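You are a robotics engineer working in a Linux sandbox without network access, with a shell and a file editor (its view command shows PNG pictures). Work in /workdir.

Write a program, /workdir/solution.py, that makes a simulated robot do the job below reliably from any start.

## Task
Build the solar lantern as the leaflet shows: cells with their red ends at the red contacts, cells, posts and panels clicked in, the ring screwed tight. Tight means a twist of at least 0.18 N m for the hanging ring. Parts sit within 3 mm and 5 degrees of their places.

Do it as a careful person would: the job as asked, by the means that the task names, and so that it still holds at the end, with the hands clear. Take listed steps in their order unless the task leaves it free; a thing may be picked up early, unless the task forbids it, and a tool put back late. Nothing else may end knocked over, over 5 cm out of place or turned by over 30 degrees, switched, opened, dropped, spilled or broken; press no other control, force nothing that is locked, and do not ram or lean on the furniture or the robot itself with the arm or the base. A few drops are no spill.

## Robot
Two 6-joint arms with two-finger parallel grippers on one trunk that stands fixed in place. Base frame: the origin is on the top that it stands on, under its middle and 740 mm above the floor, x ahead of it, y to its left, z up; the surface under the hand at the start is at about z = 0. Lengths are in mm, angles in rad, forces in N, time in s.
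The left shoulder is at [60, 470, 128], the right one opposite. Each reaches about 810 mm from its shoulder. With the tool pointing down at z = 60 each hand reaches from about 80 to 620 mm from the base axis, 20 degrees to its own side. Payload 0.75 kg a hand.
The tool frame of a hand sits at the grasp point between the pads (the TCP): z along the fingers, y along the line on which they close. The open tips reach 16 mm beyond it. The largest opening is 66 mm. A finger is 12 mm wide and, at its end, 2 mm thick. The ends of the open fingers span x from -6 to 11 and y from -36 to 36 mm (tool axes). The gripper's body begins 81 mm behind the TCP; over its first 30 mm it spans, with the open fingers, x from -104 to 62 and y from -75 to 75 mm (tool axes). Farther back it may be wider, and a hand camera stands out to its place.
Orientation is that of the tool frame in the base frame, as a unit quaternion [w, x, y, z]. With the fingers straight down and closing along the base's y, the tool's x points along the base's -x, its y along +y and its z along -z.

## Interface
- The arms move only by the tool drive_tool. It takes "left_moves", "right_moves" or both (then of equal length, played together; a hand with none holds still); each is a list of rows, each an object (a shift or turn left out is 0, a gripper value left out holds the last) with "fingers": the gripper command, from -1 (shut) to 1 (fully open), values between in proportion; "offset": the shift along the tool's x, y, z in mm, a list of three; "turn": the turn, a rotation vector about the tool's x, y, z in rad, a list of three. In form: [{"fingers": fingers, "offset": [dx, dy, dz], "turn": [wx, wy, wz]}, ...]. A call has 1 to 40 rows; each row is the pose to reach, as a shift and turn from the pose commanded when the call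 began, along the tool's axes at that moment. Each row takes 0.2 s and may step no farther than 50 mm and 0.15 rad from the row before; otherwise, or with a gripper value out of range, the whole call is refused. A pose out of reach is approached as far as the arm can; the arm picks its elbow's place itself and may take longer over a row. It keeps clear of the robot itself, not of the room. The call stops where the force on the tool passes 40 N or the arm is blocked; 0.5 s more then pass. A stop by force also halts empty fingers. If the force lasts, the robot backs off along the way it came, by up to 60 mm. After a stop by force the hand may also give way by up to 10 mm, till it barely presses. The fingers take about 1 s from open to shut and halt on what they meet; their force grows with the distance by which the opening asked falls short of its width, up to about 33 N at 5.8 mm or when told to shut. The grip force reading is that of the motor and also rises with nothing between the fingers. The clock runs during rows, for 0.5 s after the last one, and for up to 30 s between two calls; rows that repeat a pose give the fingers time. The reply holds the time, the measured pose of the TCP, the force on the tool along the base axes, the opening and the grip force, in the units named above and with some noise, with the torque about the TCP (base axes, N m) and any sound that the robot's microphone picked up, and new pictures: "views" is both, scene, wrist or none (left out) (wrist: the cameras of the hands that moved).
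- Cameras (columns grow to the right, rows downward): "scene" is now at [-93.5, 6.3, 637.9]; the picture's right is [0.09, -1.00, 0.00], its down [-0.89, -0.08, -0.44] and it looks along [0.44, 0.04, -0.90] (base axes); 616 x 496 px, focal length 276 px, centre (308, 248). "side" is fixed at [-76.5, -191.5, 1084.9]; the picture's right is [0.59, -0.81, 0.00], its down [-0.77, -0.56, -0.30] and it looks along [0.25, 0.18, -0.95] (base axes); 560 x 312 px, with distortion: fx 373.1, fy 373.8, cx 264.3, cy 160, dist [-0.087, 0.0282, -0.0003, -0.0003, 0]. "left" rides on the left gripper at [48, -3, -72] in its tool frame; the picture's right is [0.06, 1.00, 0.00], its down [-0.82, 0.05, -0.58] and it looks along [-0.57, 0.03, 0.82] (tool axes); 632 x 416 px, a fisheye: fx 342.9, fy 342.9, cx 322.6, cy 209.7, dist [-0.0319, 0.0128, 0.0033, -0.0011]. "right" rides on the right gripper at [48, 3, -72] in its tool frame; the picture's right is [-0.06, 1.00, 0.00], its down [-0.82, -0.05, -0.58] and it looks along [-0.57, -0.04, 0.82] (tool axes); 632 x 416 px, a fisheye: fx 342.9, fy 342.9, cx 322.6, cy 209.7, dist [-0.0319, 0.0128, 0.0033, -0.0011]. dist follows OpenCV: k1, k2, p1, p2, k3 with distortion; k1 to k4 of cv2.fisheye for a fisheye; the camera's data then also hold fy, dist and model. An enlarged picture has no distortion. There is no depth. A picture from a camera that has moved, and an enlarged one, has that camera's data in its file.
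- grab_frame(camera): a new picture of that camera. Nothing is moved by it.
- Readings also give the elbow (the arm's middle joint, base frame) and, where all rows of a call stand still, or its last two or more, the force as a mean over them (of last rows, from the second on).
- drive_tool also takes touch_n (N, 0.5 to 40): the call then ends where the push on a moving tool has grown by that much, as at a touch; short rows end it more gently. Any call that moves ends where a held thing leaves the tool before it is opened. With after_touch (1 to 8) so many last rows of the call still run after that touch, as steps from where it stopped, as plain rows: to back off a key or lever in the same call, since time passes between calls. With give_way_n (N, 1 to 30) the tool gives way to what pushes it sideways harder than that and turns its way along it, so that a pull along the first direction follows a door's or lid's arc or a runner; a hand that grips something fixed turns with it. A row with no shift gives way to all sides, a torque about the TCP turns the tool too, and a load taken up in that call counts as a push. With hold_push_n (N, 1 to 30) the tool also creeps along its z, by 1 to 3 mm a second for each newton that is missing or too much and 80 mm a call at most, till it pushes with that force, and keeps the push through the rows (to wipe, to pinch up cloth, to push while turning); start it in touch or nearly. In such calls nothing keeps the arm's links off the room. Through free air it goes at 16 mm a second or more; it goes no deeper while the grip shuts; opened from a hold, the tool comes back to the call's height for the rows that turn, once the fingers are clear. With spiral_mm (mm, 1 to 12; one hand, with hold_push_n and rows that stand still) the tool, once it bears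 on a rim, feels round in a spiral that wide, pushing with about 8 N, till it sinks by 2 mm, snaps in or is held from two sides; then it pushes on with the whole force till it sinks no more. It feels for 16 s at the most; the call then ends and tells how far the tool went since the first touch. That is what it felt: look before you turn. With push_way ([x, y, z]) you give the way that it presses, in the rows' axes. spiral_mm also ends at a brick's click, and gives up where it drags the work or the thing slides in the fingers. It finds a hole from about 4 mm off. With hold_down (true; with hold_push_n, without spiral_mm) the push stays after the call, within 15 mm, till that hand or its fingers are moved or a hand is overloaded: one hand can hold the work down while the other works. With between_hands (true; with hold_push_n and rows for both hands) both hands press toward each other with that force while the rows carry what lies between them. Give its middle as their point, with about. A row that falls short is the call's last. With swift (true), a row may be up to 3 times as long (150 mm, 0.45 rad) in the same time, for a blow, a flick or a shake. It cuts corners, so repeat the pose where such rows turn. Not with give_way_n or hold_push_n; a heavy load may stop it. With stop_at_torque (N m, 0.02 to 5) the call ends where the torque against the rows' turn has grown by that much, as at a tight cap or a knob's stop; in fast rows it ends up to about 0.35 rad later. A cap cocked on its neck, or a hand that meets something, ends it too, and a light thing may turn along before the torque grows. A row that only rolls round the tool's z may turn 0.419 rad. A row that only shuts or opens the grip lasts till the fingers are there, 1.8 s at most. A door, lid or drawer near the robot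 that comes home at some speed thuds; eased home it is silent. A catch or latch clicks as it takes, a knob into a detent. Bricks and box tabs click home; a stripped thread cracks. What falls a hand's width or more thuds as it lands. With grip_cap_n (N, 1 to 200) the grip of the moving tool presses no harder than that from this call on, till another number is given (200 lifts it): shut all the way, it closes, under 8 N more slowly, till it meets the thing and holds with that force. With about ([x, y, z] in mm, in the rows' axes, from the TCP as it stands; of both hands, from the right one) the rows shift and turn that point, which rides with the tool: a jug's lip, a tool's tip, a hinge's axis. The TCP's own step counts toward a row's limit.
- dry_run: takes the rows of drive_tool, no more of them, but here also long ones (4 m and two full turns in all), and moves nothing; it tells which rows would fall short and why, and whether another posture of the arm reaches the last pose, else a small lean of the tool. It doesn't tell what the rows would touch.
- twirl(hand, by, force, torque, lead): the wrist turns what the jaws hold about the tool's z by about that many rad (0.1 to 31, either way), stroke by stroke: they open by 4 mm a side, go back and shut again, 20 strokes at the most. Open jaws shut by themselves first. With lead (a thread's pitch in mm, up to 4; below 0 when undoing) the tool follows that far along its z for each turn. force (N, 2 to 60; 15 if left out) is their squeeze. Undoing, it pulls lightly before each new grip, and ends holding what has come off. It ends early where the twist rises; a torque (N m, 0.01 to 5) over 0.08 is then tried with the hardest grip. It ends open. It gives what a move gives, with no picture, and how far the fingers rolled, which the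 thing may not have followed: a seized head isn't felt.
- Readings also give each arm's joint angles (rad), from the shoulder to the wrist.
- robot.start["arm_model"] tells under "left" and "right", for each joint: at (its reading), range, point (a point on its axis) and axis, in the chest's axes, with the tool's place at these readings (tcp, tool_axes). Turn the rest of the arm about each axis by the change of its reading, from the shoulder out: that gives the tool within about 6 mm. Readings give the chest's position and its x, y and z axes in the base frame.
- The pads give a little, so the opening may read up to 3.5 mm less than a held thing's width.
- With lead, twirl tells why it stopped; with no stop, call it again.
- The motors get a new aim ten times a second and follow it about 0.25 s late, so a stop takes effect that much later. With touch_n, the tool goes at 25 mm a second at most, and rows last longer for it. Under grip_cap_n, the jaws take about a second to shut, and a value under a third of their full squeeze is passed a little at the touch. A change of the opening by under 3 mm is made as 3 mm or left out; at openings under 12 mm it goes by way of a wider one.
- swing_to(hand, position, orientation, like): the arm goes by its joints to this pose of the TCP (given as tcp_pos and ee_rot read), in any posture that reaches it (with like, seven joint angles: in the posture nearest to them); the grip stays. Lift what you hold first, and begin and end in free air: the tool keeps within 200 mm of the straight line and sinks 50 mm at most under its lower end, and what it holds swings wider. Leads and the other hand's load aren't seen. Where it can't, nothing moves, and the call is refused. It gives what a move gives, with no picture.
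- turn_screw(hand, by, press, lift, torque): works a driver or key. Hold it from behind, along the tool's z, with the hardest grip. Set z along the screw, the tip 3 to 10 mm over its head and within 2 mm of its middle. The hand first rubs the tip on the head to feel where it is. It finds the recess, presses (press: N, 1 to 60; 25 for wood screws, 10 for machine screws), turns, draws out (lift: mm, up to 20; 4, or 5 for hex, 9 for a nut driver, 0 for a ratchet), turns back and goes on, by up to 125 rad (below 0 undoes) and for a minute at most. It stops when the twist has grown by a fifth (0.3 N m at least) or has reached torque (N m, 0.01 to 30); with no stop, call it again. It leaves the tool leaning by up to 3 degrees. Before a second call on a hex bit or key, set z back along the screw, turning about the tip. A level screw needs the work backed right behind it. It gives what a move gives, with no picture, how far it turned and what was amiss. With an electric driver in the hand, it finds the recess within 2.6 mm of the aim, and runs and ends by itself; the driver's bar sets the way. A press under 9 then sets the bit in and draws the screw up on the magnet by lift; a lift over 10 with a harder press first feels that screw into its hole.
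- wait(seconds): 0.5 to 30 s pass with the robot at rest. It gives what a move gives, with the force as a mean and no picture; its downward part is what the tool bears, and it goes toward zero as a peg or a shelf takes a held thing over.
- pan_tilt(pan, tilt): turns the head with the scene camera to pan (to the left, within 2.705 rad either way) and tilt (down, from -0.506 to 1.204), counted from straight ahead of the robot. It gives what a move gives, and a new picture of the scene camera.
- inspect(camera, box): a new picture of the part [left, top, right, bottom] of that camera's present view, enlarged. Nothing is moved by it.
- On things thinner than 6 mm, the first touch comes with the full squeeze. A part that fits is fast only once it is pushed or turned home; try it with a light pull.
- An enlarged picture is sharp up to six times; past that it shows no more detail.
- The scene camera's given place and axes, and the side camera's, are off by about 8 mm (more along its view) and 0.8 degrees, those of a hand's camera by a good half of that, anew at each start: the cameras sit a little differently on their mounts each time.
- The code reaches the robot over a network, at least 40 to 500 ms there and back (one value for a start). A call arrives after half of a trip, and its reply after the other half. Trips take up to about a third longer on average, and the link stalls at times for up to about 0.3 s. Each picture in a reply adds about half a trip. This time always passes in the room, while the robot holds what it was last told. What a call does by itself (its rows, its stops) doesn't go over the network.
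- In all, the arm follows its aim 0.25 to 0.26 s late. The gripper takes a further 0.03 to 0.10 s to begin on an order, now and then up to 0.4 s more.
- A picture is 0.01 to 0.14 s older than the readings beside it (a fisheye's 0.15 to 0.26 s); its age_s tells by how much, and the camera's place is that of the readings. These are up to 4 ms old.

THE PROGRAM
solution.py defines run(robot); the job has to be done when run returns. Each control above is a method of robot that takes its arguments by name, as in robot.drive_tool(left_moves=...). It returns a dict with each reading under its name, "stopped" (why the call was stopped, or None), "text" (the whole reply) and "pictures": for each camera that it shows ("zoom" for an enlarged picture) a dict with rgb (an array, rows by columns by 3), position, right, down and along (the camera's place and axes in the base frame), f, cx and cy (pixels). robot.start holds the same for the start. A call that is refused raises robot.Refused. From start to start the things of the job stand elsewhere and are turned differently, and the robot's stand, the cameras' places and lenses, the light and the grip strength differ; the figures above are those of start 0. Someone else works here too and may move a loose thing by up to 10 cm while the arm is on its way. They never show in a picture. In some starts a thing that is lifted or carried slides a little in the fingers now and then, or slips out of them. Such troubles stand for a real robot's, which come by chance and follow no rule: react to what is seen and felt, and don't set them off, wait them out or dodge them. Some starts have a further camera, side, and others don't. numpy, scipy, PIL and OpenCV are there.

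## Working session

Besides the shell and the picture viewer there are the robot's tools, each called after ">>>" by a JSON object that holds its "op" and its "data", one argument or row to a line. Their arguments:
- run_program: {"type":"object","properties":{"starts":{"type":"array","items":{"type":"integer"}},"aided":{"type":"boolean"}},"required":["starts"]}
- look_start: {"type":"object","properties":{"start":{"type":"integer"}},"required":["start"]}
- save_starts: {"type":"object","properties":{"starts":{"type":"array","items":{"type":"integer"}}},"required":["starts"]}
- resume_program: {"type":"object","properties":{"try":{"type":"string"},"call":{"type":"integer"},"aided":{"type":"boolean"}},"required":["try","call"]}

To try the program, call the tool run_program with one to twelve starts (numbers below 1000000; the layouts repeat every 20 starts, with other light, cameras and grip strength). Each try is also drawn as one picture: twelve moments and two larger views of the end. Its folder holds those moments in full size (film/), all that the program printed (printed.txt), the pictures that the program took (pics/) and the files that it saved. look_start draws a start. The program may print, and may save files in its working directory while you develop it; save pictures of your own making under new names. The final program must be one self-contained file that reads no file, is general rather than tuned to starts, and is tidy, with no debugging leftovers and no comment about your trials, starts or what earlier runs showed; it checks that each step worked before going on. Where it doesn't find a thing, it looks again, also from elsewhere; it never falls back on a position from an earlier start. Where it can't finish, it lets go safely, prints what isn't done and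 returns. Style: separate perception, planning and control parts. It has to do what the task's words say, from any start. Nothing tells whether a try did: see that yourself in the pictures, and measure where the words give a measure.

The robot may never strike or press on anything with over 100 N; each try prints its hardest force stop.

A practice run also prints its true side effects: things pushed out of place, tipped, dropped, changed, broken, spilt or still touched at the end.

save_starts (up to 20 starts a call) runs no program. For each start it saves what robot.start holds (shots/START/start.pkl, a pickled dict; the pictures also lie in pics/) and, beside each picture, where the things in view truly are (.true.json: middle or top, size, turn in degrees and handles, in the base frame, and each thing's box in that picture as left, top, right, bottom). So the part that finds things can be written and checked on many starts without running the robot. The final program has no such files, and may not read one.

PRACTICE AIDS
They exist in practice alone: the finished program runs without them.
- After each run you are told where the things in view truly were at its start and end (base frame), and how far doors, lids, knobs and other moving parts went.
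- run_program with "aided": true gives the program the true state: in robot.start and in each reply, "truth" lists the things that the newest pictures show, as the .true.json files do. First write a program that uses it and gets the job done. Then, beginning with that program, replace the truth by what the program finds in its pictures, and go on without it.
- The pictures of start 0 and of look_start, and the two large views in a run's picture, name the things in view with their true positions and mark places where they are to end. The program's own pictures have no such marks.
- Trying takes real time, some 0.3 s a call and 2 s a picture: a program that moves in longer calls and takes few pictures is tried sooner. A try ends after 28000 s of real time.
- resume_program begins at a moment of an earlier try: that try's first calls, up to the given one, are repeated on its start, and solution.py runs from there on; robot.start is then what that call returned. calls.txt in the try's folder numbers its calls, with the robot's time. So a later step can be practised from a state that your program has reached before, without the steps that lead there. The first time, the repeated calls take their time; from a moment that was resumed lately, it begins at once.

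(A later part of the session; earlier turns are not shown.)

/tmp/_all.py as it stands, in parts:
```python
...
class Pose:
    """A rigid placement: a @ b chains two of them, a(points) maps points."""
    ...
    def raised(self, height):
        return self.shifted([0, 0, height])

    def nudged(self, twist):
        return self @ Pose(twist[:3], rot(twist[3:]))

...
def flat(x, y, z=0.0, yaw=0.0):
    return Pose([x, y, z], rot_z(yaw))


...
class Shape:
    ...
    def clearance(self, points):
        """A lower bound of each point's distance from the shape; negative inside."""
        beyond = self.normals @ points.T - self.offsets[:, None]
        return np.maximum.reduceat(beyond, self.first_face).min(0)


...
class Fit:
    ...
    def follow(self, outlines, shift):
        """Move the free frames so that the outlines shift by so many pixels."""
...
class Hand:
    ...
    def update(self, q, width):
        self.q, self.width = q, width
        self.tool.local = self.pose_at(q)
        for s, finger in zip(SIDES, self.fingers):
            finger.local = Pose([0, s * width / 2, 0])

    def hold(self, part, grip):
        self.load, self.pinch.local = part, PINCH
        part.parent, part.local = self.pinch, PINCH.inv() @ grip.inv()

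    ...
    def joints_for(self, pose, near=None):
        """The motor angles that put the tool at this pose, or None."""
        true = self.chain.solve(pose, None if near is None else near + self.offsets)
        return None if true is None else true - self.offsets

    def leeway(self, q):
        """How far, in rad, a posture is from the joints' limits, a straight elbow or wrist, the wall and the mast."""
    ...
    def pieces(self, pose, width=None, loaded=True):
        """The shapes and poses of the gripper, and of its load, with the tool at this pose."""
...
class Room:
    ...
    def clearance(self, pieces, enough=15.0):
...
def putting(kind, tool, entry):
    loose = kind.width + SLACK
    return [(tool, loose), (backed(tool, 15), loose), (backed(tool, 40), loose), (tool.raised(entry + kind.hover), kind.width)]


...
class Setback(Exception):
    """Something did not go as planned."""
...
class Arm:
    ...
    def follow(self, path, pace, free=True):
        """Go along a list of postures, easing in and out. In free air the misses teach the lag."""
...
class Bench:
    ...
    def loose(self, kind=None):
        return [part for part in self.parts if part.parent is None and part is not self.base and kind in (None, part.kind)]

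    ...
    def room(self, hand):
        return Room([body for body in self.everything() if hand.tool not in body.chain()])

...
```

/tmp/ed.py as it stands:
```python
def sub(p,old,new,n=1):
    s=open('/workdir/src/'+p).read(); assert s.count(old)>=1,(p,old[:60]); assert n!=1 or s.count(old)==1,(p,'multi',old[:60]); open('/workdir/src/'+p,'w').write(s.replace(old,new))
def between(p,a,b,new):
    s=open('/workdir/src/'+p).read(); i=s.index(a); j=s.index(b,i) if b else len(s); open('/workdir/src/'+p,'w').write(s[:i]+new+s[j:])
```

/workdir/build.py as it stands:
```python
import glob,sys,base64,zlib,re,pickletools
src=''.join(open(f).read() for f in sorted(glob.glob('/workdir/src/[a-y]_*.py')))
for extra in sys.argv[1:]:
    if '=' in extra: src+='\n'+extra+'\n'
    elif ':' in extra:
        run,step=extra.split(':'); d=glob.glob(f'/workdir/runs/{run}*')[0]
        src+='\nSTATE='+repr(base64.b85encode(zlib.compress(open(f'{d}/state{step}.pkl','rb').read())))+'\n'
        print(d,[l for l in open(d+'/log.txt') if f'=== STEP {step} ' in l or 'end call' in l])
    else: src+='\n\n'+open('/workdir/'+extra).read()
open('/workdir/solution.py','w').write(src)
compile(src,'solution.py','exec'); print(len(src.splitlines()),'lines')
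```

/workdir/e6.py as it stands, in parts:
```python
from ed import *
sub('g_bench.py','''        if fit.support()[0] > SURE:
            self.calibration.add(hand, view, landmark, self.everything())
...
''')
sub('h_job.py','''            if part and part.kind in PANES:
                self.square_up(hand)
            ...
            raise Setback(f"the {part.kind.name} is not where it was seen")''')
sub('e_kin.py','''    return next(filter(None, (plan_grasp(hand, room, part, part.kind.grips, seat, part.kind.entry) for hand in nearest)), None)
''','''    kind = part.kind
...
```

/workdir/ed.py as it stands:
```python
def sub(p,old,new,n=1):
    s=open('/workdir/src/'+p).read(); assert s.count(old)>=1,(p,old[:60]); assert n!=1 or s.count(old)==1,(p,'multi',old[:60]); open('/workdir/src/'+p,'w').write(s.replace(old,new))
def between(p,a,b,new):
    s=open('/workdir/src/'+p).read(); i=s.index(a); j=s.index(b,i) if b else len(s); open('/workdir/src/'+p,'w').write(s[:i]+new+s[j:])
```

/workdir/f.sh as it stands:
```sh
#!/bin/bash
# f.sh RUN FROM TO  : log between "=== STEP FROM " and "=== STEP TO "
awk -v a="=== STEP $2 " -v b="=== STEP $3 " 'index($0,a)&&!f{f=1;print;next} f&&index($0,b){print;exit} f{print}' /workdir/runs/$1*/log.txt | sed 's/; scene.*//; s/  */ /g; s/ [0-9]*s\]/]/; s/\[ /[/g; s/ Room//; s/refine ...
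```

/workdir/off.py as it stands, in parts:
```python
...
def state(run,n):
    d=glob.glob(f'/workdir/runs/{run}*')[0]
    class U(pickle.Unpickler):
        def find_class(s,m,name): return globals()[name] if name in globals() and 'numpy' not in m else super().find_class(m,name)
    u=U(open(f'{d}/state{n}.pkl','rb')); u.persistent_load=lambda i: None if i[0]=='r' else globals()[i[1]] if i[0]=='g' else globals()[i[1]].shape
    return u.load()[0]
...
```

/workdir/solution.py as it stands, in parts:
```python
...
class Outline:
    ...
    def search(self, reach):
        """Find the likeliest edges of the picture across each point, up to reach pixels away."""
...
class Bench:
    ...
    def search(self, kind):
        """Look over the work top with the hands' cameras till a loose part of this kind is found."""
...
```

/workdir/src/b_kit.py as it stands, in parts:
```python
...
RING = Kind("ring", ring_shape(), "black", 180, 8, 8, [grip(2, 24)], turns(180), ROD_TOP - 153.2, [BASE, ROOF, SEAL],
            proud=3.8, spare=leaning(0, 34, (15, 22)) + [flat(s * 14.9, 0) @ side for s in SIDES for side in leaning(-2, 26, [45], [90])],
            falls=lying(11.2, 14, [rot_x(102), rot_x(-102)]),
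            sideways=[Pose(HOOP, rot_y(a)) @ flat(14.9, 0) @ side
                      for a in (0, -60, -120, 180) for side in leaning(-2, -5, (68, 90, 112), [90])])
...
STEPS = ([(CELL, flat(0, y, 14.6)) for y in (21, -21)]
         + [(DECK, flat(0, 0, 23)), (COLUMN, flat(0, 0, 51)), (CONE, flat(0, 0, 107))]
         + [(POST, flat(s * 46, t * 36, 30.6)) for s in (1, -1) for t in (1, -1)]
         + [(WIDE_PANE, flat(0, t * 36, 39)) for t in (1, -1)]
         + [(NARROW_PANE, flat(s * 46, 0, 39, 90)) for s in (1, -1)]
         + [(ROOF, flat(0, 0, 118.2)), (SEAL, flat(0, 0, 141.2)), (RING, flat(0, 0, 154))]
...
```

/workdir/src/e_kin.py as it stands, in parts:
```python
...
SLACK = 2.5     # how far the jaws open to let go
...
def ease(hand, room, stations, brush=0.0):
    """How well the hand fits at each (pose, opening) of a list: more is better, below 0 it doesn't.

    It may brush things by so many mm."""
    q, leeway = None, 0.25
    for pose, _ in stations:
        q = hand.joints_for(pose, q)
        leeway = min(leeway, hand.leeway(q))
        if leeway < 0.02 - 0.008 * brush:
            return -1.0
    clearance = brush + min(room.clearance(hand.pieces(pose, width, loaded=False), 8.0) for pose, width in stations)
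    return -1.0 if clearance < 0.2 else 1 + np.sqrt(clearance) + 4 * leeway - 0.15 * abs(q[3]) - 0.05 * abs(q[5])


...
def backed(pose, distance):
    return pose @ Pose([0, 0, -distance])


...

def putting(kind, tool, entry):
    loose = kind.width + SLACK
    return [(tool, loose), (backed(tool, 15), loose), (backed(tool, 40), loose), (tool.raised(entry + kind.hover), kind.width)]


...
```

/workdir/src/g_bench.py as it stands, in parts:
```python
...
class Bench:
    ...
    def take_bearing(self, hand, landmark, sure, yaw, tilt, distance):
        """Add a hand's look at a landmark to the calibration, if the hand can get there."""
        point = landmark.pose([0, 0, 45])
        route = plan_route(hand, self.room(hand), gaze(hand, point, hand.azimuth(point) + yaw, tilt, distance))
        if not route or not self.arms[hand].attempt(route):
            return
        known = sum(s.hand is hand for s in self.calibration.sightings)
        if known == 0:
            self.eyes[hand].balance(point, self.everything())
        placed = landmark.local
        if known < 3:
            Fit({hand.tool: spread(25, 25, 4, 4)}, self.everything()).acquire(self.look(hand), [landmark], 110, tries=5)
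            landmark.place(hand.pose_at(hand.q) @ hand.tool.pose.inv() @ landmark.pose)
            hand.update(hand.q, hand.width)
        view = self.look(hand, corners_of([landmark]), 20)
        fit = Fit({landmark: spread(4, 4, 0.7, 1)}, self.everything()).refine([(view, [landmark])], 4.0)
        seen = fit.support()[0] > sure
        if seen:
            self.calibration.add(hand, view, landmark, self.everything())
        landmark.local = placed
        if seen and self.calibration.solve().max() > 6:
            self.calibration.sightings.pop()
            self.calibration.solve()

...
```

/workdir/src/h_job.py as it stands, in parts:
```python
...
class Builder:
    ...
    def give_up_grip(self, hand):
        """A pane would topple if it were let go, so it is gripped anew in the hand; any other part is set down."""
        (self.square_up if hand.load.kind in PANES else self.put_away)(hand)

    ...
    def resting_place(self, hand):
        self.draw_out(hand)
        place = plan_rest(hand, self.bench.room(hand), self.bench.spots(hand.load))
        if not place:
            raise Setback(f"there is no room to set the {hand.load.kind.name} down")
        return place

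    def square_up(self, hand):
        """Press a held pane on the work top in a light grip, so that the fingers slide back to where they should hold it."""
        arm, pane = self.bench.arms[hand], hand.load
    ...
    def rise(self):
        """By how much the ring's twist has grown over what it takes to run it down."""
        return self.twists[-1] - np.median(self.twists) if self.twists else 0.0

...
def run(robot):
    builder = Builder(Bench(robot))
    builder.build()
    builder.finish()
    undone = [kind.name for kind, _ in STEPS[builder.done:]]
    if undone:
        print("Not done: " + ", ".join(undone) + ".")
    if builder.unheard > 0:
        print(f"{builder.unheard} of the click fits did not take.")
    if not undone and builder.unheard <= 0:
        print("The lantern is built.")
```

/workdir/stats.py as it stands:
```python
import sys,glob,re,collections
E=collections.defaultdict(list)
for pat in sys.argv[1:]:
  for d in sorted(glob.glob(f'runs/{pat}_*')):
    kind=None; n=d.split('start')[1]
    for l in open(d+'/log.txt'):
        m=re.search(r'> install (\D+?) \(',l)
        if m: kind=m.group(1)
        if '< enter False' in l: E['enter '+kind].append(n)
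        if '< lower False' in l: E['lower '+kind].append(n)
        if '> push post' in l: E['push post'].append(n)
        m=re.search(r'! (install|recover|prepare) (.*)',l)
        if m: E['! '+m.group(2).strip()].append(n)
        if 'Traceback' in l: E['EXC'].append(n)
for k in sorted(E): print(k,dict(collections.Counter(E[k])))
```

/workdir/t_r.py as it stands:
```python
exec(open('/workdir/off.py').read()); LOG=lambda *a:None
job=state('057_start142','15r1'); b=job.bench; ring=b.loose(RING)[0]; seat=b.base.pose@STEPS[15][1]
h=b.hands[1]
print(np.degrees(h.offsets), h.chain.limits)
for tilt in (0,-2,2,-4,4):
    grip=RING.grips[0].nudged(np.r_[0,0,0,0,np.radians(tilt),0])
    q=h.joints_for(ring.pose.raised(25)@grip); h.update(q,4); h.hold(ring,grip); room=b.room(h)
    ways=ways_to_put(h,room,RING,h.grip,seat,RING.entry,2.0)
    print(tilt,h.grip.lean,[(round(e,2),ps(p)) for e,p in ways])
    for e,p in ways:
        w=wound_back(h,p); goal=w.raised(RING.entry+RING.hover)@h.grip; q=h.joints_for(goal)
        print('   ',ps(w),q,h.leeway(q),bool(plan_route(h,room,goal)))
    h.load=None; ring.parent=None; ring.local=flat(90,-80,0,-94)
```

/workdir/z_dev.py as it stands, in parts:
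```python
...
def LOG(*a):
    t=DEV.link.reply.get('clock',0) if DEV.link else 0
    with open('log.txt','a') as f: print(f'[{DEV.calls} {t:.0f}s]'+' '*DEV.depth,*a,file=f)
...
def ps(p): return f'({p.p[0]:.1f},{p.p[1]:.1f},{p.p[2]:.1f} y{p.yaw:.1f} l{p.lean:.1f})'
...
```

```bash
cd /workdir && cat > /tmp/p.py <<'EOF'
from ed import *
sub('e_kin.py', "        if leeway < 0.02 - 0.008 * brush:", "        if leeway < np.interp(brush, [-2.5, 0, 2], [0.04, 0.02, -0.03]):")
sub('h_job.py', """        if not place:
            self.give_up_grip(hand)
            raise Setback(f"the {kind.name} can't be fitted as it was held")""",
"""        if not place:
            part, grip = hand.load, hand.grip
            self.give_up_grip(hand)
            if not hand.load:
                hand.failures += [part.pose @ Pose(R=R) @ grip for R in kind.alike]
            raise Setback(f"the {kind.name} can't be fitted as it was held")""")
sub('g_bench.py', """            self.calibration.sightings.pop()
""", """            # A single earlier sighting is no more to be trusted than the new one, and must not bar all that follow.
            self.calibration.sightings.pop(-2 if known == 1 else -1)
""")
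EOF
PYTHONPATH=. python3 /tmp/p.py; grep -n "brush\|ease(" src/*.py | grep -v "^src/e_kin.py:26[0-9]"; python3 build.py z_dev.py x_job.py; python3 t_r.py 2>&1 | tail -30; sed -n 420,516p src/e_kin.py
```

```text
src/e_kin.py:270:        if leeway < np.interp(brush, [-2.5, 0, 2], [0.04, 0.02, -0.03]):
src/e_kin.py:272:    clearance = brush + min(room.clearance(hand.pieces(pose, width, loaded=False), 8.0) for pose, width in stations)
src/e_kin.py:326:def ranked(hand, room, options, brush=0.0):
src/e_kin.py:328:    eased = [(ease(hand, room, stations, brush), choice) for choice, stations in options]
src/e_kin.py:332:def ways_to_put(hand, room, kind, grip, place, entry, brush=0.0):
src/e_kin.py:335:    return ranked(hand, room, [(pose, putting(kind, pose @ grip, entry)) for pose in poses], brush)
src/h_job.py:191:            if ease(hand, Room(bench.surroundings(part)), taking(kind, goal), 2.0) < 0:
2889 lines
[ 3.07  0.64  0.05 -7.62 -0.35  1.25] [[-3.05  3.05]
 [-1.82  1.22]
 [ 0.03  3.11]
 [-3.05  3.05]
 [-1.83  2.2 ]
 [-3.05  3.05]]
0 180.0 [(np.float64(4.24), '(202.9,25.1,155.0 y-109.5 l0.1)')]
    (202.9,25.1,155.0 y56.1 l0.0) [ 1.24  0.62  0.68  0.13  1.83 -2.85] 0.09337731904402442 True
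-2 178.00000000000006 [(np.float64(4.42), '(202.9,25.1,155.0 y-109.5 l0.1)')]
    (202.9,25.1,155.0 y56.1 l0.0) [ 1.23  0.67  0.59  0.14  1.91 -2.85] 0.06439423394082855 True
2 178.00000000000006 []
-4 175.99999999999997 [(np.float64(4.56), '(202.9,25.1,155.0 y-109.5 l0.1)')]
    (202.9,25.1,155.0 y56.1 l0.0) [ 1.23  0.73  0.48  0.16  1.99 -2.85] 0.02787680146591513 True
4 175.99999999999997 []

def plan_rest(hand, room, spots):
    """A place on one of the spots where the part in the hand can be set down, or None."""
    kind = hand.load.kind
    for rest, spot in itertools.product((kind.upright or [Pose()]) + kind.falls, spots):
        place = flat(*spot, 0, hand.azimuth(spot) if kind.falls else hand.load.pose.yaw) @ rest
        for _, pose in ways_to_put(hand, room, kind, hand.grip, place, 0, 2.0):
            if plan_route(hand, room, pose.raised(10) @ hand.grip):
                return pose
    return None


def wound_back(hand, place):
    """A round part's place, turned so that the wrist has its whole range left to screw it in."""
    q = hand.joints_for(place @ hand.grip)
    q[5] = -hand.chain.handedness * (hand.chain.limits[5, 1] - 0.2)
    return flat(*place.p, (hand.pose_at(q) @ hand.grip.inv()).yaw)


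def summit(bodies, point):
    """The highest point of the bodies that lies straight over or under a point, or beside it by 2 mm; None if there is none."""
    above = point * [1, 1, 0] + [0, 0, 300]
    depth = min(cast(bodies, above + [dx, 0, 0], np.array([[0, 0, -1.0]]))[0][0] for dx in (0, 2))
    return above - [0, 0, depth] if depth < 300 else None


def plan_push(hand, room, point, way=np.zeros(3)):
    """The tool's pose that sets the shut fingertips on a point from above, with room to go some way from there; or None."""
    for tilt in (0, 12, 24, 36):
        leans = [rot_z(a) @ rot_y(tilt) @ rot_z(-a) for a in range(0, 360, 45 if tilt else 360)]
        poses = [Pose(point, lean) @ grip(0, 0, hand.azimuth(point) + yaw) for lean in leans for yaw in range(0, 360, 45)]
        options = [(pose, [(pose.raised(6), 0), (pose.raised(20), 0), (pose.raised(6).shifted(way), 0)])
                   for pose in poses if untried(hand, pose)]
        for _, pose in ranked(hand, room, options, -2.5)[:3]:
            if plan_route(hand, room, pose.raised(20)):
                return pose
    return None


def ways_to_drag(part, bodies):
    """The shifts along the work top that take a part past the bodies; first those that leave a hand the most room over it."""
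    skin = part.pose(part.shape.skin[::3]) + [0, 0, 2]
    least = min(3.0, berth(skin, bodies).min() - 1)
    ways = [way for way in circle(60, 0, 16) if 70 < (part.centre + way)[0] < 310
            and all(berth(skin + share * way, bodies).min() > least for share in (0.3, 0.65, 1))]
    return sorted(ways, key=lambda way: -berth(part.centre + way + [[0, 0, 20], [0, 0, 90]], bodies).sum())


def tray_under(parts):
    """The tray that these parts wait on, taken to be a little wider than they stand."""
    corners = corners_of(parts)
    low, high = corners.min(0) - 20, corners.max(0) + 20
    return Body(Shape([block((low[0], high[0]), (low[1], high[1]), (0, TRAY_TOP), "slate")]))


def berth(points, bodies):
    """How far each point lies from the nearest of the bodies."""
    return np.min([body.shape.clearance(body.pose.inv()(points)) for body in bodies], axis=0)


def bare_spots(part, bodies):
    """Places on the work top with room to set a part down, those near the robot first."""
    grid = np.array([[x, y, 4.0] for x in range(90, 300, 20) for y in range(-200, 201, 20)])
    reach = np.linalg.norm((corners_of([part]) - part.centre)[:, :2], axis=1).max()
    free = (berth(grid, bodies) > max(33, 0.8 * reach + 5)) & (np.linalg.norm(grid - MAST.p, axis=1) > 100)
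    return [point[:2] for point in grid[free]]


def plan_stand(base, bodies):
    """Where the lantern had best stand: as near to where both hands work at ease as there is room."""
    footprint = base.shape.skin[base.shape.skin[:, 2] < 5]
    stand = base.pose
    for share in np.linspace(0, 1, 30)[1:]:
        further = base.pose.shifted((WORK_PLACE - base.pose.p) * [share, share, 0])
        if berth(further(footprint), bodies).min() < min(12, berth(stand(footprint), bodies).min()):
            break
        stand = further
    return stand


def plan_show(hand, room, eye):
    """A route that turns the face of a held pane toward a camera, or None."""
    middle = hand.foot * [0, 0.36, 0] + [230, 0, 170]
    facing = rot_z(np.degrees(np.arctan2(*(middle - eye)[1::-1])) - 90)
    for tilt in (25, 10):
        poses = [Pose(middle, facing @ rot_x(-tilt) @ R) @ Pose(-hand.load.shape.centre) @ hand.grip for R in hand.load.kind.alike]
        for pose in sorted(poses, key=lambda pose: stride(pose, hand.tool.pose)):
            route = plan_route(hand, room, pose)
            if route:
                return route
    return None


def gaze(hand, point, yaw, tilt, distance):
    """The tool's pose that shows a point in the camera's free half, just beyond the fingertips."""
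    R = hand_down(yaw, tilt)
    return Pose(point - R @ (hand.camera.local.p * [1, 0, 1] + distance * unit([-0.38, 0, 1])), R)
```

```bash
cd /workdir && cat > t_r2.py <<'EOF'
exec(open('/workdir/off.py').read()); LOG=lambda *a:None
job=state('057_start142','15r1'); b=job.bench; ring=b.loose(RING)[0]; seat=b.base.pose@STEPS[15][1]
h=b.hands[1]
print(len(RING.alike), RING.entry, RING.hover)
for tilt in (0,2,4):
    grip=RING.grips[0].nudged(np.r_[0,0,0,0,np.radians(tilt),0])
    q=h.joints_for(ring.pose.raised(25)@grip); h.update(q,4); h.hold(ring,grip); room=b.room(h)
    for R in RING.alike:
        q=None
        for pose,w in putting(RING,seat@Pose(R=R)@h.grip,RING.entry):
            q=h.joints_for(pose,q)
            print(tilt,ps(pose),q if q is None else np.round(q,2),round(h.leeway(q),3),round(room.clearance(h.pieces(pose,w,loaded=False),8),1))
    h.load=None; ring.parent=None; ring.local=flat(90,-80,0,-94)
EOF
python3 t_r2.py; grep -n "RING" src/b_kit.py
```

```text
2 6.800000000000011 10.0
0 (203.0,25.1,195.0 y-109.5 l179.9) [1.24 0.6  0.77 0.13 1.76 0.04] 0.125 8
0 (203.0,25.1,210.0 y-109.5 l179.9) [1.24 0.62 0.69 0.13 1.83 0.04] 0.096 8
0 (203.1,25.1,235.0 y-109.5 l179.9) [1.24 0.69 0.47 0.13 1.98 0.04] 0.024 8
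0 (203.0,25.1,211.8 y-109.5 l179.9) [1.24 0.62 0.68 0.13 1.84 0.04] 0.092 8
0 (203.0,25.1,195.0 y70.5 l179.9) [ 1.24  0.6   0.78  0.13  1.76 -3.1 ] -0.05 8
0 (203.0,25.1,210.0 y70.5 l179.9) [ 1.24  0.62  0.69  0.13  1.83 -3.1 ] -0.05 8
0 (203.1,25.1,235.0 y70.5 l179.9) [ 1.24  0.69  0.48  0.13  1.97 -3.1 ] -0.05 8
0 (203.0,25.1,211.8 y70.5 l179.9) [ 1.24  0.62  0.68  0.13  1.84 -3.1 ] -0.05 8
2 (203.0,25.1,195.0 y-109.5 l177.9) [1.23 0.64 0.7  0.14 1.83 0.04] 0.1 8
2 (203.2,25.6,210.0 y-109.5 l177.9) [1.23 0.67 0.59 0.14 1.91 0.04] 0.063 8
2 (203.6,26.4,235.0 y-109.5 l177.9) None -1.0 8
2 (203.0,25.1,211.8 y-109.5 l177.9) [1.23 0.67 0.58 0.14 1.92 0.04] 0.061 8
2 (203.0,25.1,195.0 y70.5 l178.1) [ 1.24  0.56  0.84  0.13  1.7  -3.1 ] -0.05 8
2 (202.9,24.6,210.0 y70.5 l178.1) [ 1.24  0.57  0.77  0.13  1.76 -3.1 ] -0.05 8
2 (202.6,23.8,235.0 y70.5 l178.1) [ 1.24  0.61  0.61  0.13  1.88 -3.1 ] -0.05 8
2 (203.0,25.1,211.8 y70.5 l178.1) [ 1.24  0.58  0.76  0.13  1.77 -3.1 ] -0.05 8
4 (203.0,25.1,195.0 y-109.5 l175.9) [1.23 0.69 0.61 0.14 1.9  0.04] 0.071 8
4 (203.4,26.1,210.0 y-109.5 l175.9) [1.23 0.74 0.46 0.14 2.   0.04] 0.02 8
4 (204.0,27.7,234.9 y-109.5 l175.9) None -1.0 8
4 (203.0,25.1,211.8 y-109.5 l175.9) [1.23 0.74 0.46 0.14 2.   0.04] 0.021 8
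4 (203.0,25.1,195.0 y70.4 l176.1) [ 1.24  0.52  0.91  0.13  1.64 -3.1 ] -0.049 8
4 (202.7,24.1,210.0 y70.4 l176.1) [ 1.24  0.53  0.84  0.13  1.69 -3.1 ] -0.049 8
4 (202.2,22.5,234.9 y70.4 l176.1) [ 1.24  0.55  0.72  0.13  1.79 -3.1 ] -0.049 8
4 (203.0,25.1,211.8 y70.4 l176.1) [ 1.24  0.54  0.83  0.13  1.7  -3.1 ] -0.049 8
226:RING = Kind("ring", ring_shape(), "black", 180, 8, 8, [grip(2, 24)], turns(180), ROD_TOP - 153.2, [BASE, ROOF, SEAL],
241:         + [(ROOF, flat(0, 0, 118.2)), (SEAL, flat(0, 0, 141.2)), (RING, flat(0, 0, 154))]
```

```bash
cd /workdir && cat > /tmp/p.py <<'EOF'
from ed import *
sub('e_kin.py', """def putting(kind, tool, entry):
    loose = kind.width + SLACK
    return [(tool, loose), (backed(tool, 15), loose), (backed(tool, 40), loose), (tool.raised(entry + kind.hover), kind.width)]""",
"""def putting(kind, tool, entry, retreat):
    \"\"\"The (pose, opening) pairs that a hand goes through to put a part down and back away from it.\"\"\"
    loose = kind.width + SLACK
    return [(tool, loose), (backed(tool, 15), loose), (backed(tool, retreat), loose), (tool.raised(entry + kind.hover), kind.width)]""")
sub('e_kin.py', "putting(kind, pose @ grip, entry)) for pose in poses], brush)", "putting(kind, pose @ grip, entry, 40 - 8 * brush)) for pose in poses], brush)")
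EOF
PYTHONPATH=. python3 /tmp/p.py; grep -n "putting(" src/*.py; python3 build.py z_dev.py x_job.py; python3 t_r.py 2>&1 | tail -12; python3 build.py z_dev.py x_job.py 057_start142:15
```

```text
src/e_kin.py:316:def putting(kind, tool, entry, retreat):
src/e_kin.py:336:    return ranked(hand, room, [(pose, putting(kind, pose @ grip, entry, 40 - 8 * brush)) for pose in poses], brush)
2890 lines
 [-3.05  3.05]
 [-1.83  2.2 ]
 [-3.05  3.05]]
0 180.0 [(np.float64(4.44), '(202.9,25.1,155.0 y-109.5 l0.1)')]
    (202.9,25.1,155.0 y56.1 l0.0) [ 1.24  0.62  0.68  0.13  1.83 -2.85] 0.09337731904402442 True
-2 178.00000000000006 [(np.float64(4.57), '(202.9,25.1,155.0 y-109.5 l0.1)')]
    (202.9,25.1,155.0 y56.1 l0.0) [ 1.23  0.67  0.59  0.14  1.91 -2.85] 0.06439423394082855 True
2 178.00000000000006 [(np.float64(4.28), '(202.9,25.1,155.0 y-109.5 l0.1)')]
    (202.9,25.1,155.0 y56.1 l0.0) [ 1.24  0.58  0.76  0.12  1.77 -2.85] 0.11834051881161715 True
-4 175.99999999999997 [(np.float64(4.68), '(202.9,25.1,155.0 y-109.5 l0.1)')]
    (202.9,25.1,155.0 y56.1 l0.0) [ 1.23  0.73  0.48  0.16  1.99 -2.85] 0.02787680146591513 True
4 175.99999999999997 []
/workdir/runs/057_start142 ['[771 1300s] === STEP 15 call 771 real 1531 setbacks 0\n', '[816 1373s] === STEP 15 call 816 real 1584 setbacks 1\n', '[841 1418s] === STEP 15 call 841 real 1613 setbacks 2\n', '[866 1463s] === STEP 15 call 866 real 1644 setbacks 3\n', '[891 1507s] === STEP 15 call 891 real 1673 setbacks 4\n', '[916 1552s] === STEP 15 call 916 real 1701 setbacks 5\n', '[941 1597s] === STEP 15 call 941 real 1729 setbacks 6\n', '[966 1641s] === STEP 15 call 966 real 1758 setbacks 7\n', '[991 1686s] === STEP 15 call 991 real 1786 setbacks 8\n', '[1017 1732s] === STEP 15 call 1017 real 1814 setbacks 9\n', '[1039 1777s] end call 1039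 real 1833\n']
2892 lines
```

>>> {"op": "resume_program", "data": {
  "try": "057_start142",
  "call": 771,
  "aided": true
}}

```text
start 142: the program ran to its end; ended at 1850 s after 308 calls; force stops 0; side effects: none; picture: runs/058_start142/film.png
truly, at the start (base frame, mm): lantern base middle [216.0, 5.0, 80.0], turned -110.0 degrees; lantern deck middle [105.0, -210.0, 22.0], turned -90.0 degrees; led column middle [255.0, -330.0, 36.0], turned -90.0 degrees; mirror cone middle [195.0, -330.0, 15.0], turned -90.0 degrees; wide frosted pane middle [194.0, 336.0, 50.0], turned -90.0 degrees; narrow frosted pane middle [195.0, 226.0, 50.0], turned -90.0 degrees; wide frosted pane middle [254.0, 337.0, 50.0], turned -90.0 degrees; narrow frosted pane middle [255.0, 227.0, 50.0], turned -90.0 degrees; lantern roof middle [230.0, -210.0, 20.0], turned -90.0 degrees; red seal middle [130.0, -330.0, 12.0], turned -90.0 degrees; lantern cell middle [33.0, 335.0, 20.0], turned -90.0 degrees; lantern cell middle [34.0, 225.0, 20.0], turned -90.0 degrees; corner post middle [113.0, 356.0, 55.0], turned -90.0 degrees; corner post middle [113.0, 306.0, 55.0], turned -90.0 degrees; corner post middle [114.0, 256.0, 55.0], turned -90.0 degrees; corner post middle [114.0, 206.0, 55.0], turned -90.0 degrees
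truly, at the end (base frame, mm): lantern base middle [206.0, 27.0, 80.0], turned -115.0 degrees; lantern deck middle [207.0, 27.0, 38.0], turned -115.0 degrees; led column middle [208.0, 27.0, 80.0], turned 65.0 degrees; mirror cone middle [207.0, 27.0, 115.0], turned 68.0 degrees; wide frosted pane middle [240.0, 12.0, 81.0], turned -115.0 degrees; narrow frosted pane middle [187.0, -14.0, 81.0], turned -25.0 degrees; wide frosted pane middle [174.0, 43.0, 81.0], turned -115.0 degrees; narrow frosted pane middle [226.0, 69.0, 81.0], turned -25.0 degrees; lantern roof middle [207.0, 27.0, 130.0], turned -115.0 degrees; red seal middle [207.0, 27.0, 146.0], turned 69.0 degrees; lantern cell middle [189.0, 35.0, 15.0], turned -115.0 degrees; lantern cell middle [227.0, 18.0, 16.0], turned -115.0 degrees; corner post middle [194.0, 84.0, 78.0], turned -115.0 degrees; corner post middle [259.0, 54.0, 78.0], turned -115.0 degrees; corner post middle [155.0, 1.0, 77.0], turned -115.0 degrees; corner post middle [221.0, -30.0, 78.0], turned -116.0 degrees
done 18 unheard 0
```

```bash
cd /workdir && W=170 ./f.sh 058_start142 15 17 'fit\|view\|track' | cut -c1-170 | head -70; python3 stats.py 058 | tail -20
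```

```text
[771] === STEP 15 call 771 real 588 setbacks 0
[771] > install ring (0.0,0.0,154.0 y0.0 l0.0)
[771] > fetch ring (0.0,0.0,154.0 y0.0 l0.0)
[771] > take ring Grasp
[771] > grasp ring Grasp
[772] < travel (73.5,-316.8,101.6 y-90.9 l164.9) miss [-0.64 1.13 0.49][0. 0. 0.3] F[1.6 5.5 -0.1] w47.1
[773] > locate right ring
[776] < locate 1.40 
[778] < slide (73.3,-321.9,77.6 y-89.3 l164.9) miss [0.08 -0.48 0.31][-0.44 0.09 -0.29] F[-0.9 1.2 3. ] w20.5
[779] < slide (73.2,-327.1,58.3 y-89.3 l164.9) miss [0.21 0.02 -0.13][-0. -0.02 0.3 ] F[0.3 1. 3. ] w20.5
[781] < slide (73.5,-327.5,82.6 y-89.0 l164.7) miss [0.31 -0.38 0.21][-0.03 -0.13 -0.04] F[0.6 0.6 -4.7] w6.8
[781] > check_grip right
[784] > carry right (90.0,-80.0,0.0 y-94.4 l0.0)
[785] < travel (90.3,-75.2,59.3 y-94.2 l165.0) miss [-0.83 -0.67 -0.19][-0.22 0.08 0.07] F[-1.7 -6.2 0.3] w6.8 load(137.7,-71.6,8.5 y15.2 l0.2)
[785] > set_down right (90.0,-80.0,0.0 y-94.4 l0.0)
[786] < slide (90.3,-75.2,52.3 y-94.2 l165.0) miss [-0.09 0.41 -0.01][-0.09 -0.08 0.14] F[-0.2 -0.3 1.8] w6.8 load(136.3,-71.2,1.7 y15.3 l0.2)
[787] < slide (90.3,-75.2,46.3 y-94.2 l165.0) miss [0.06 0.66 3.38][-0.05 -0.05 0.09] F[0.5 1.2 9.7] w6.8 load(136.0,-71.2,-0.9 y15.2 l0.2)
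[788] < relax F[0.5 -2.4 -2. ] w6.8 load(137.3,-70.1,-0.2 y15.2 l0.4)
[788] > let_go right None (90.6,-81.0,0.0 y-94.4 l0.0)
[790] < slide (91.4,-65.2,89.0 y-94.2 l164.6) miss [0.72 -0.37 1.42][0.11 -0.03 -0.11] F[0.7 0.2 -3.7] w19.8
[791] > take ring Grasp
[791] > grasp ring Grasp
[792] < travel (90.6,-81.0,85.0 y-94.4 l180.0) miss [-0.1 0.08 -0.29][0.21 0.04 0.16] F[0.4 6.3 -1.4] w32.8
[793] > locate right ring
[796] < locate 0.57 
[798] < slide (90.8,-81.2,60.4 y-94.3 l179.6) miss [-0.07 -0.08 -0.72][0.04 -0.08 0.01] F[-1.2 -2.2 1.7] w20.5
[799] < slide (90.7,-81.2,40.4 y-94.3 l179.6) miss [-0.75 0.65 0.57][0.09 0.15 0.36] F[0.6 0.7 3.7] w20.5
[801] < slide (90.6,-81.3,64.9 y-93.8 l179.6) miss [0.37 0.34 -0.72][0.09 -0.01 -0.01] F[0.4 0.1 -4.4] w3.6 load(137.9,-69.9,22.3 y15.7 l0.2)
[801] > check_grip right
[804] < fetch right 
[804] > insert right (0.0,0.0,154.0 y0.0 l0.0)
[805] < travel (202.3,24.1,211.2 y56.1 l178.3) miss [-0.01 -2.47 0.66][-0.42 0.08 0.13] F[-0.8 -3.4 -3. ] w3.6 load(2.6,0.8,171.5 y166.6 l0.4)
[805] > enter right (0.0,0.0,154.0 y166.5 l0.1)
[805] > size_up right (0.0,0.0,154.0 y166.5 l0.1)
[805] > check_grip right
[811] R [11, 12] roof 0.73/380, base 0.74/308, seal 0.58/90, ring 0.90/159 ; base 1.3 -0.3 0.3 |-0.1 0.1 0.0
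[812] < slide (201.9,22.0,212.8 y57.6 l178.6) miss [0. 0.33 -1.46][-0.07 -0.15 0.01] F[1.8 6.4 1.9] w3.6 load(0.5,0.0,170.3 y166.5 l1.3)
[813] < slide (201.9,22.0,212.8 y57.6 l178.6) miss [0.02 -0.37 -0.81][-0.14 0. -0.03] F[-1.1 -3.3 -3.8] w3.6 load(1.3,0.2,171.0 y166.5 l1.2)
[814] < dip (202.3,23.6,201.8 y57.6 l179.6) 7 miss [0.33 -0.52 8.95]  F[-1.1 -1.4 1.3] w3.6 load(0.4,0.5,169.8 y166.5 l1.2)
[817] R [13, 14] roof 0.72/380, base 0.75/315, seal 0.58/90, ring 0.90/61 ; base 0.2 0.2 0.2 |-0.1 0.1 0.0
[818] < dip (202.4,23.3,201.7 y57.6 l179.6) 3.50 miss [-0.21 -0.07 6.05]  F[0.5 1.3 3.1] w3.6 load(0.1,-0.2,166.8 y166.5 l0.8)
[819] < dip (202.4,23.3,201.7 y57.6 l179.6) -4.50 miss [0.11 -0.53 -2.9 ]  F[-3. -9.6 -2.2] w3.6 load(0.5,0.3,157.9 y166.5 l0.6)
[819] < enter True 
[819] > lower right (0.0,0.0,154.0 y166.5 l0.1)
[820] < slide (202.4,23.3,191.9 y57.6 l179.6) miss [0.83 0.31 3.37][0.25 -0.08 -0.14] F[5.2 15.2 5.9] w3.6 load(-0.7,0.7,154.4 y166.4 l0.3)
[821] < relax F[-0.6 -1.6 -4.6] w3.6 load(-0.6,0.7,154.4 y166.4 l0.4)
[824] R [15, 16] roof 0.58/253, base 0.74/304, seal 0.56/73, ring 0.88/58 ; base 0.5 0.0 0.3 |-0.1 0.2 0.0
[824] < lower True 
[824] < insert (0.0,0.0,154.0 y166.5 l0.1) 
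[824] > fasten right (0.0,0.0,154.0 y166.5 l0.1)
[824] > screw right
[825] < press 4 10.47 F[-3.1 -10. 0.1] w3.6 load(-0.9,0.7,154.1 y166.4 l0.1)
[826] < roll 0.80 0.14 F[0.1 0.7 6.7] w3.6 load(-1.8,-0.4,154.5 y121.1 l0.1)
[827] < roll 0.80 0.10 F[0.8 3.2 7.8] w3.6 load(-3.1,-0.8,154.0 y75.1 l0.3)
[828] < roll 0.80 0.07 F[1.4 2.8 5.9] w3.6 load(-3.4,0.2,154.2 y29.2 l0.6)
[829] < roll 0.80 0.06 F[-0.8 -3.6 0.1] w3.6 load(-3.1,1.3,154.1 y-16.4 l0.7)
[830] < roll 0.80 0.11 F[-2.8 -7.9 0.1] w3.6 load(-2.6,2.3,153.7 y-62.7 l0.5)
[831] < roll 0.80 0.10 F[0.8 -1.7 4.9] w3.6 load(-1.9,2.4,153.7 y-108.7 l0.4)
[832] < roll 0.80 0.08 F[-2.5 -9. 1.8] w3.6 load(-0.6,1.8,153.3 y-154.3 l0.2)
[833] < roll 0.14 0.12 F[-3.4 -11.3 -0.7] w3.6 load(-0.3,1.5,153.2 y-162.3 l0.1)
[833] > wind_back right 154.78
[834] < relax F[3. 7.5 2.1] w3.6 load(-0.3,1.7,153.3 y-162.3 l0.1)
[837] < roll -3.14 -0.06 F[1.4 4.3 1.3] w50.1 load(0.4,0.6,152.5 y17.2 l0.8)
[838] R [17] deck 0.80/139, roof 0.78/223, base 0.75/272, narrow pane 0.00/0, wide pane 0.00/0, wide pane 0.05/3, narrow pane 0.00/0, mirror cone 0.00/0, seal 0.18/4, cel
[839] < slide (201.5,25.2,194.8 y-92.3 l180.0) miss [0.02 -0.19 -0.07][0.11 0.16 0.28] F[-3.4 -12. -5.4] w50.1 load(-0.4,-0.2,153.4 y17.7 l0.2)
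[841] < press 4 5.73 F[-0.8 -4.3 3.7] w3.6 load(-2.4,1.8,153.8 y17.1 l0.4)
[842] < roll 0.80 0.11 F[-2.2 -6.9 3.6] w3.6 load(-1.8,3.4,154.1 y-28.6 l0.6)
[843] < roll 0.80 0.11 F[-1.6 -9.5 3.4] w3.6 load(-0.7,4.8,153.9 y-74.3 l0.9)
[844] < roll 0.80 0.12 F[-2. -10.4 2.9] w3.6 load(-0.2,4.5,154.0 y-120.3 l0.9)
[845] < roll 0.72 0.16 F[-1.5 -8.9 4.3] w3.6 load(1.1,3.0,153.7 y-161.4 l1.3)
```

View /workdir/runs/058_start142/film.png

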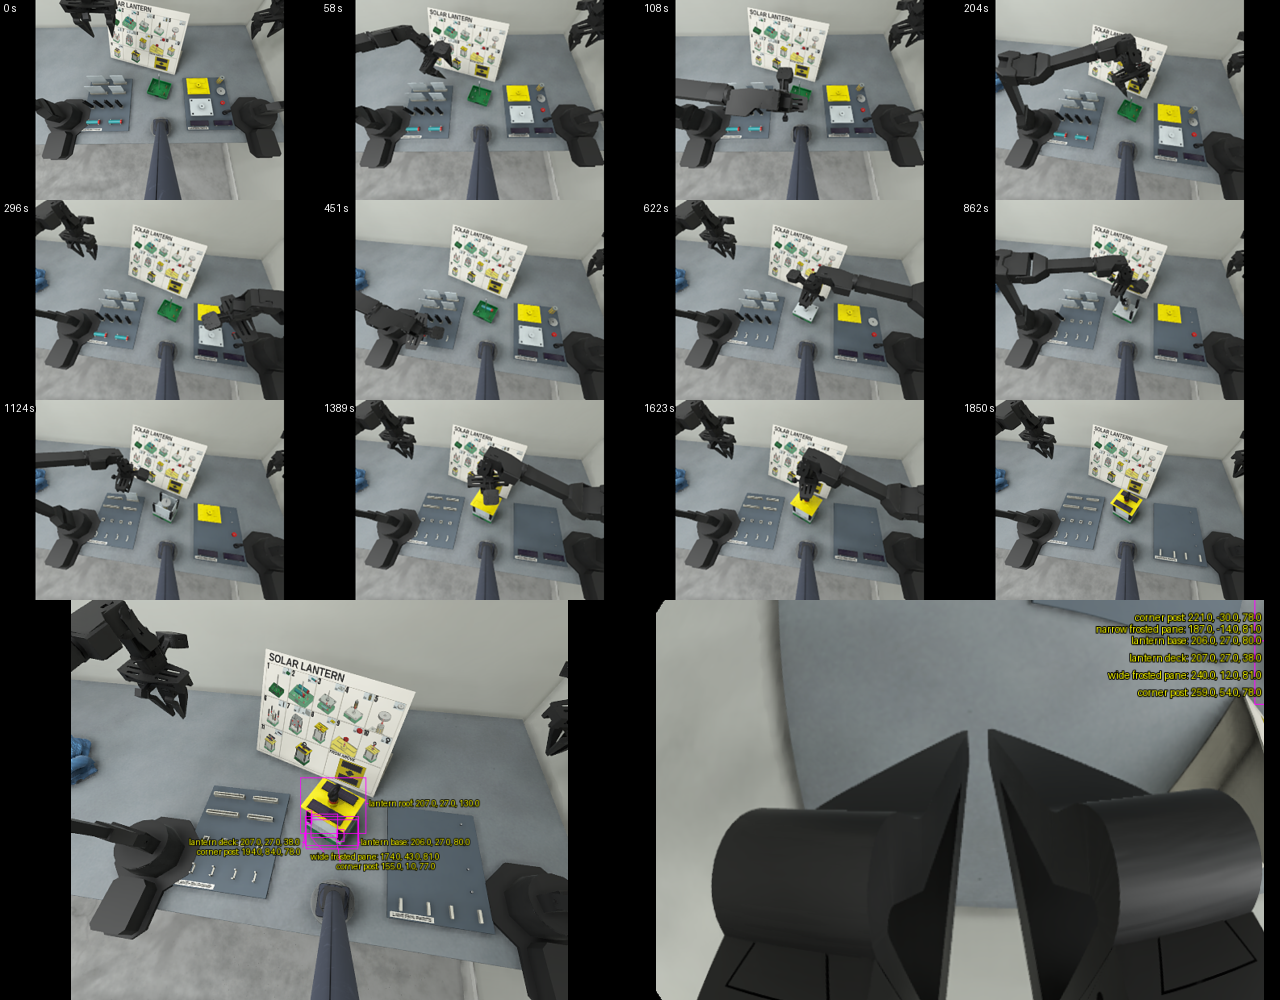

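```bash
cd /workdir && cat > /tmp/p.py <<'EOF'
from ed import *
sub('h_job.py', """        print("The lantern is built.")""", """        print(f"The lantern is built; the ring took a twist of {builder.rise():.2f} N m.")""")
EOF
PYTHONPATH=. python3 /tmp/p.py; cp -r src src_bak_059; python3 build.py; python3 -c "
import ast,sys
s=open('solution.py').read(); ast.parse(s)
import re
print(len(s.splitlines()), [l for l in s.splitlines() if re.search(r'open\(|truth|LOG|pickle|print\(',l)])"; sed -n 1,40p solution.py
```

```text
2707 lines
2707 ['                print(f"Step {self.done + 1}: {setback}.")', '        print("Not done: " + ", ".join(undone) + ".")', '        print(f"{builder.unheard} of the click fits did not take.")', '        print(f"The lantern is built; the ring took a twist of {builder.rise():.2f} N m.")']
import contextlib
import copy
import itertools
from dataclasses import dataclass, field

import cv2
import numpy as np
from scipy.ndimage import maximum_filter1d
from scipy.optimize import least_squares
from scipy.spatial.transform import Rotation

# ---------------------------------------------------------------- geometry


def rot(vector):
    return cv2.Rodrigues(np.array(vector, float))[0]


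def rot_x(degrees):
    return rot([np.radians(degrees), 0, 0])


def rot_y(degrees):
    return rot([0, np.radians(degrees), 0])


def rot_z(degrees):
    return rot([0, 0, np.radians(degrees)])


def rotvec(matrix):
    return Rotation.from_matrix(matrix).as_rotvec()


def from_axes(x, y, z):
    """The rotation nearest to three rounded axes."""
    u, _, v = np.linalg.svd(np.array([x, y, z], float).T)
    return u @ v
```

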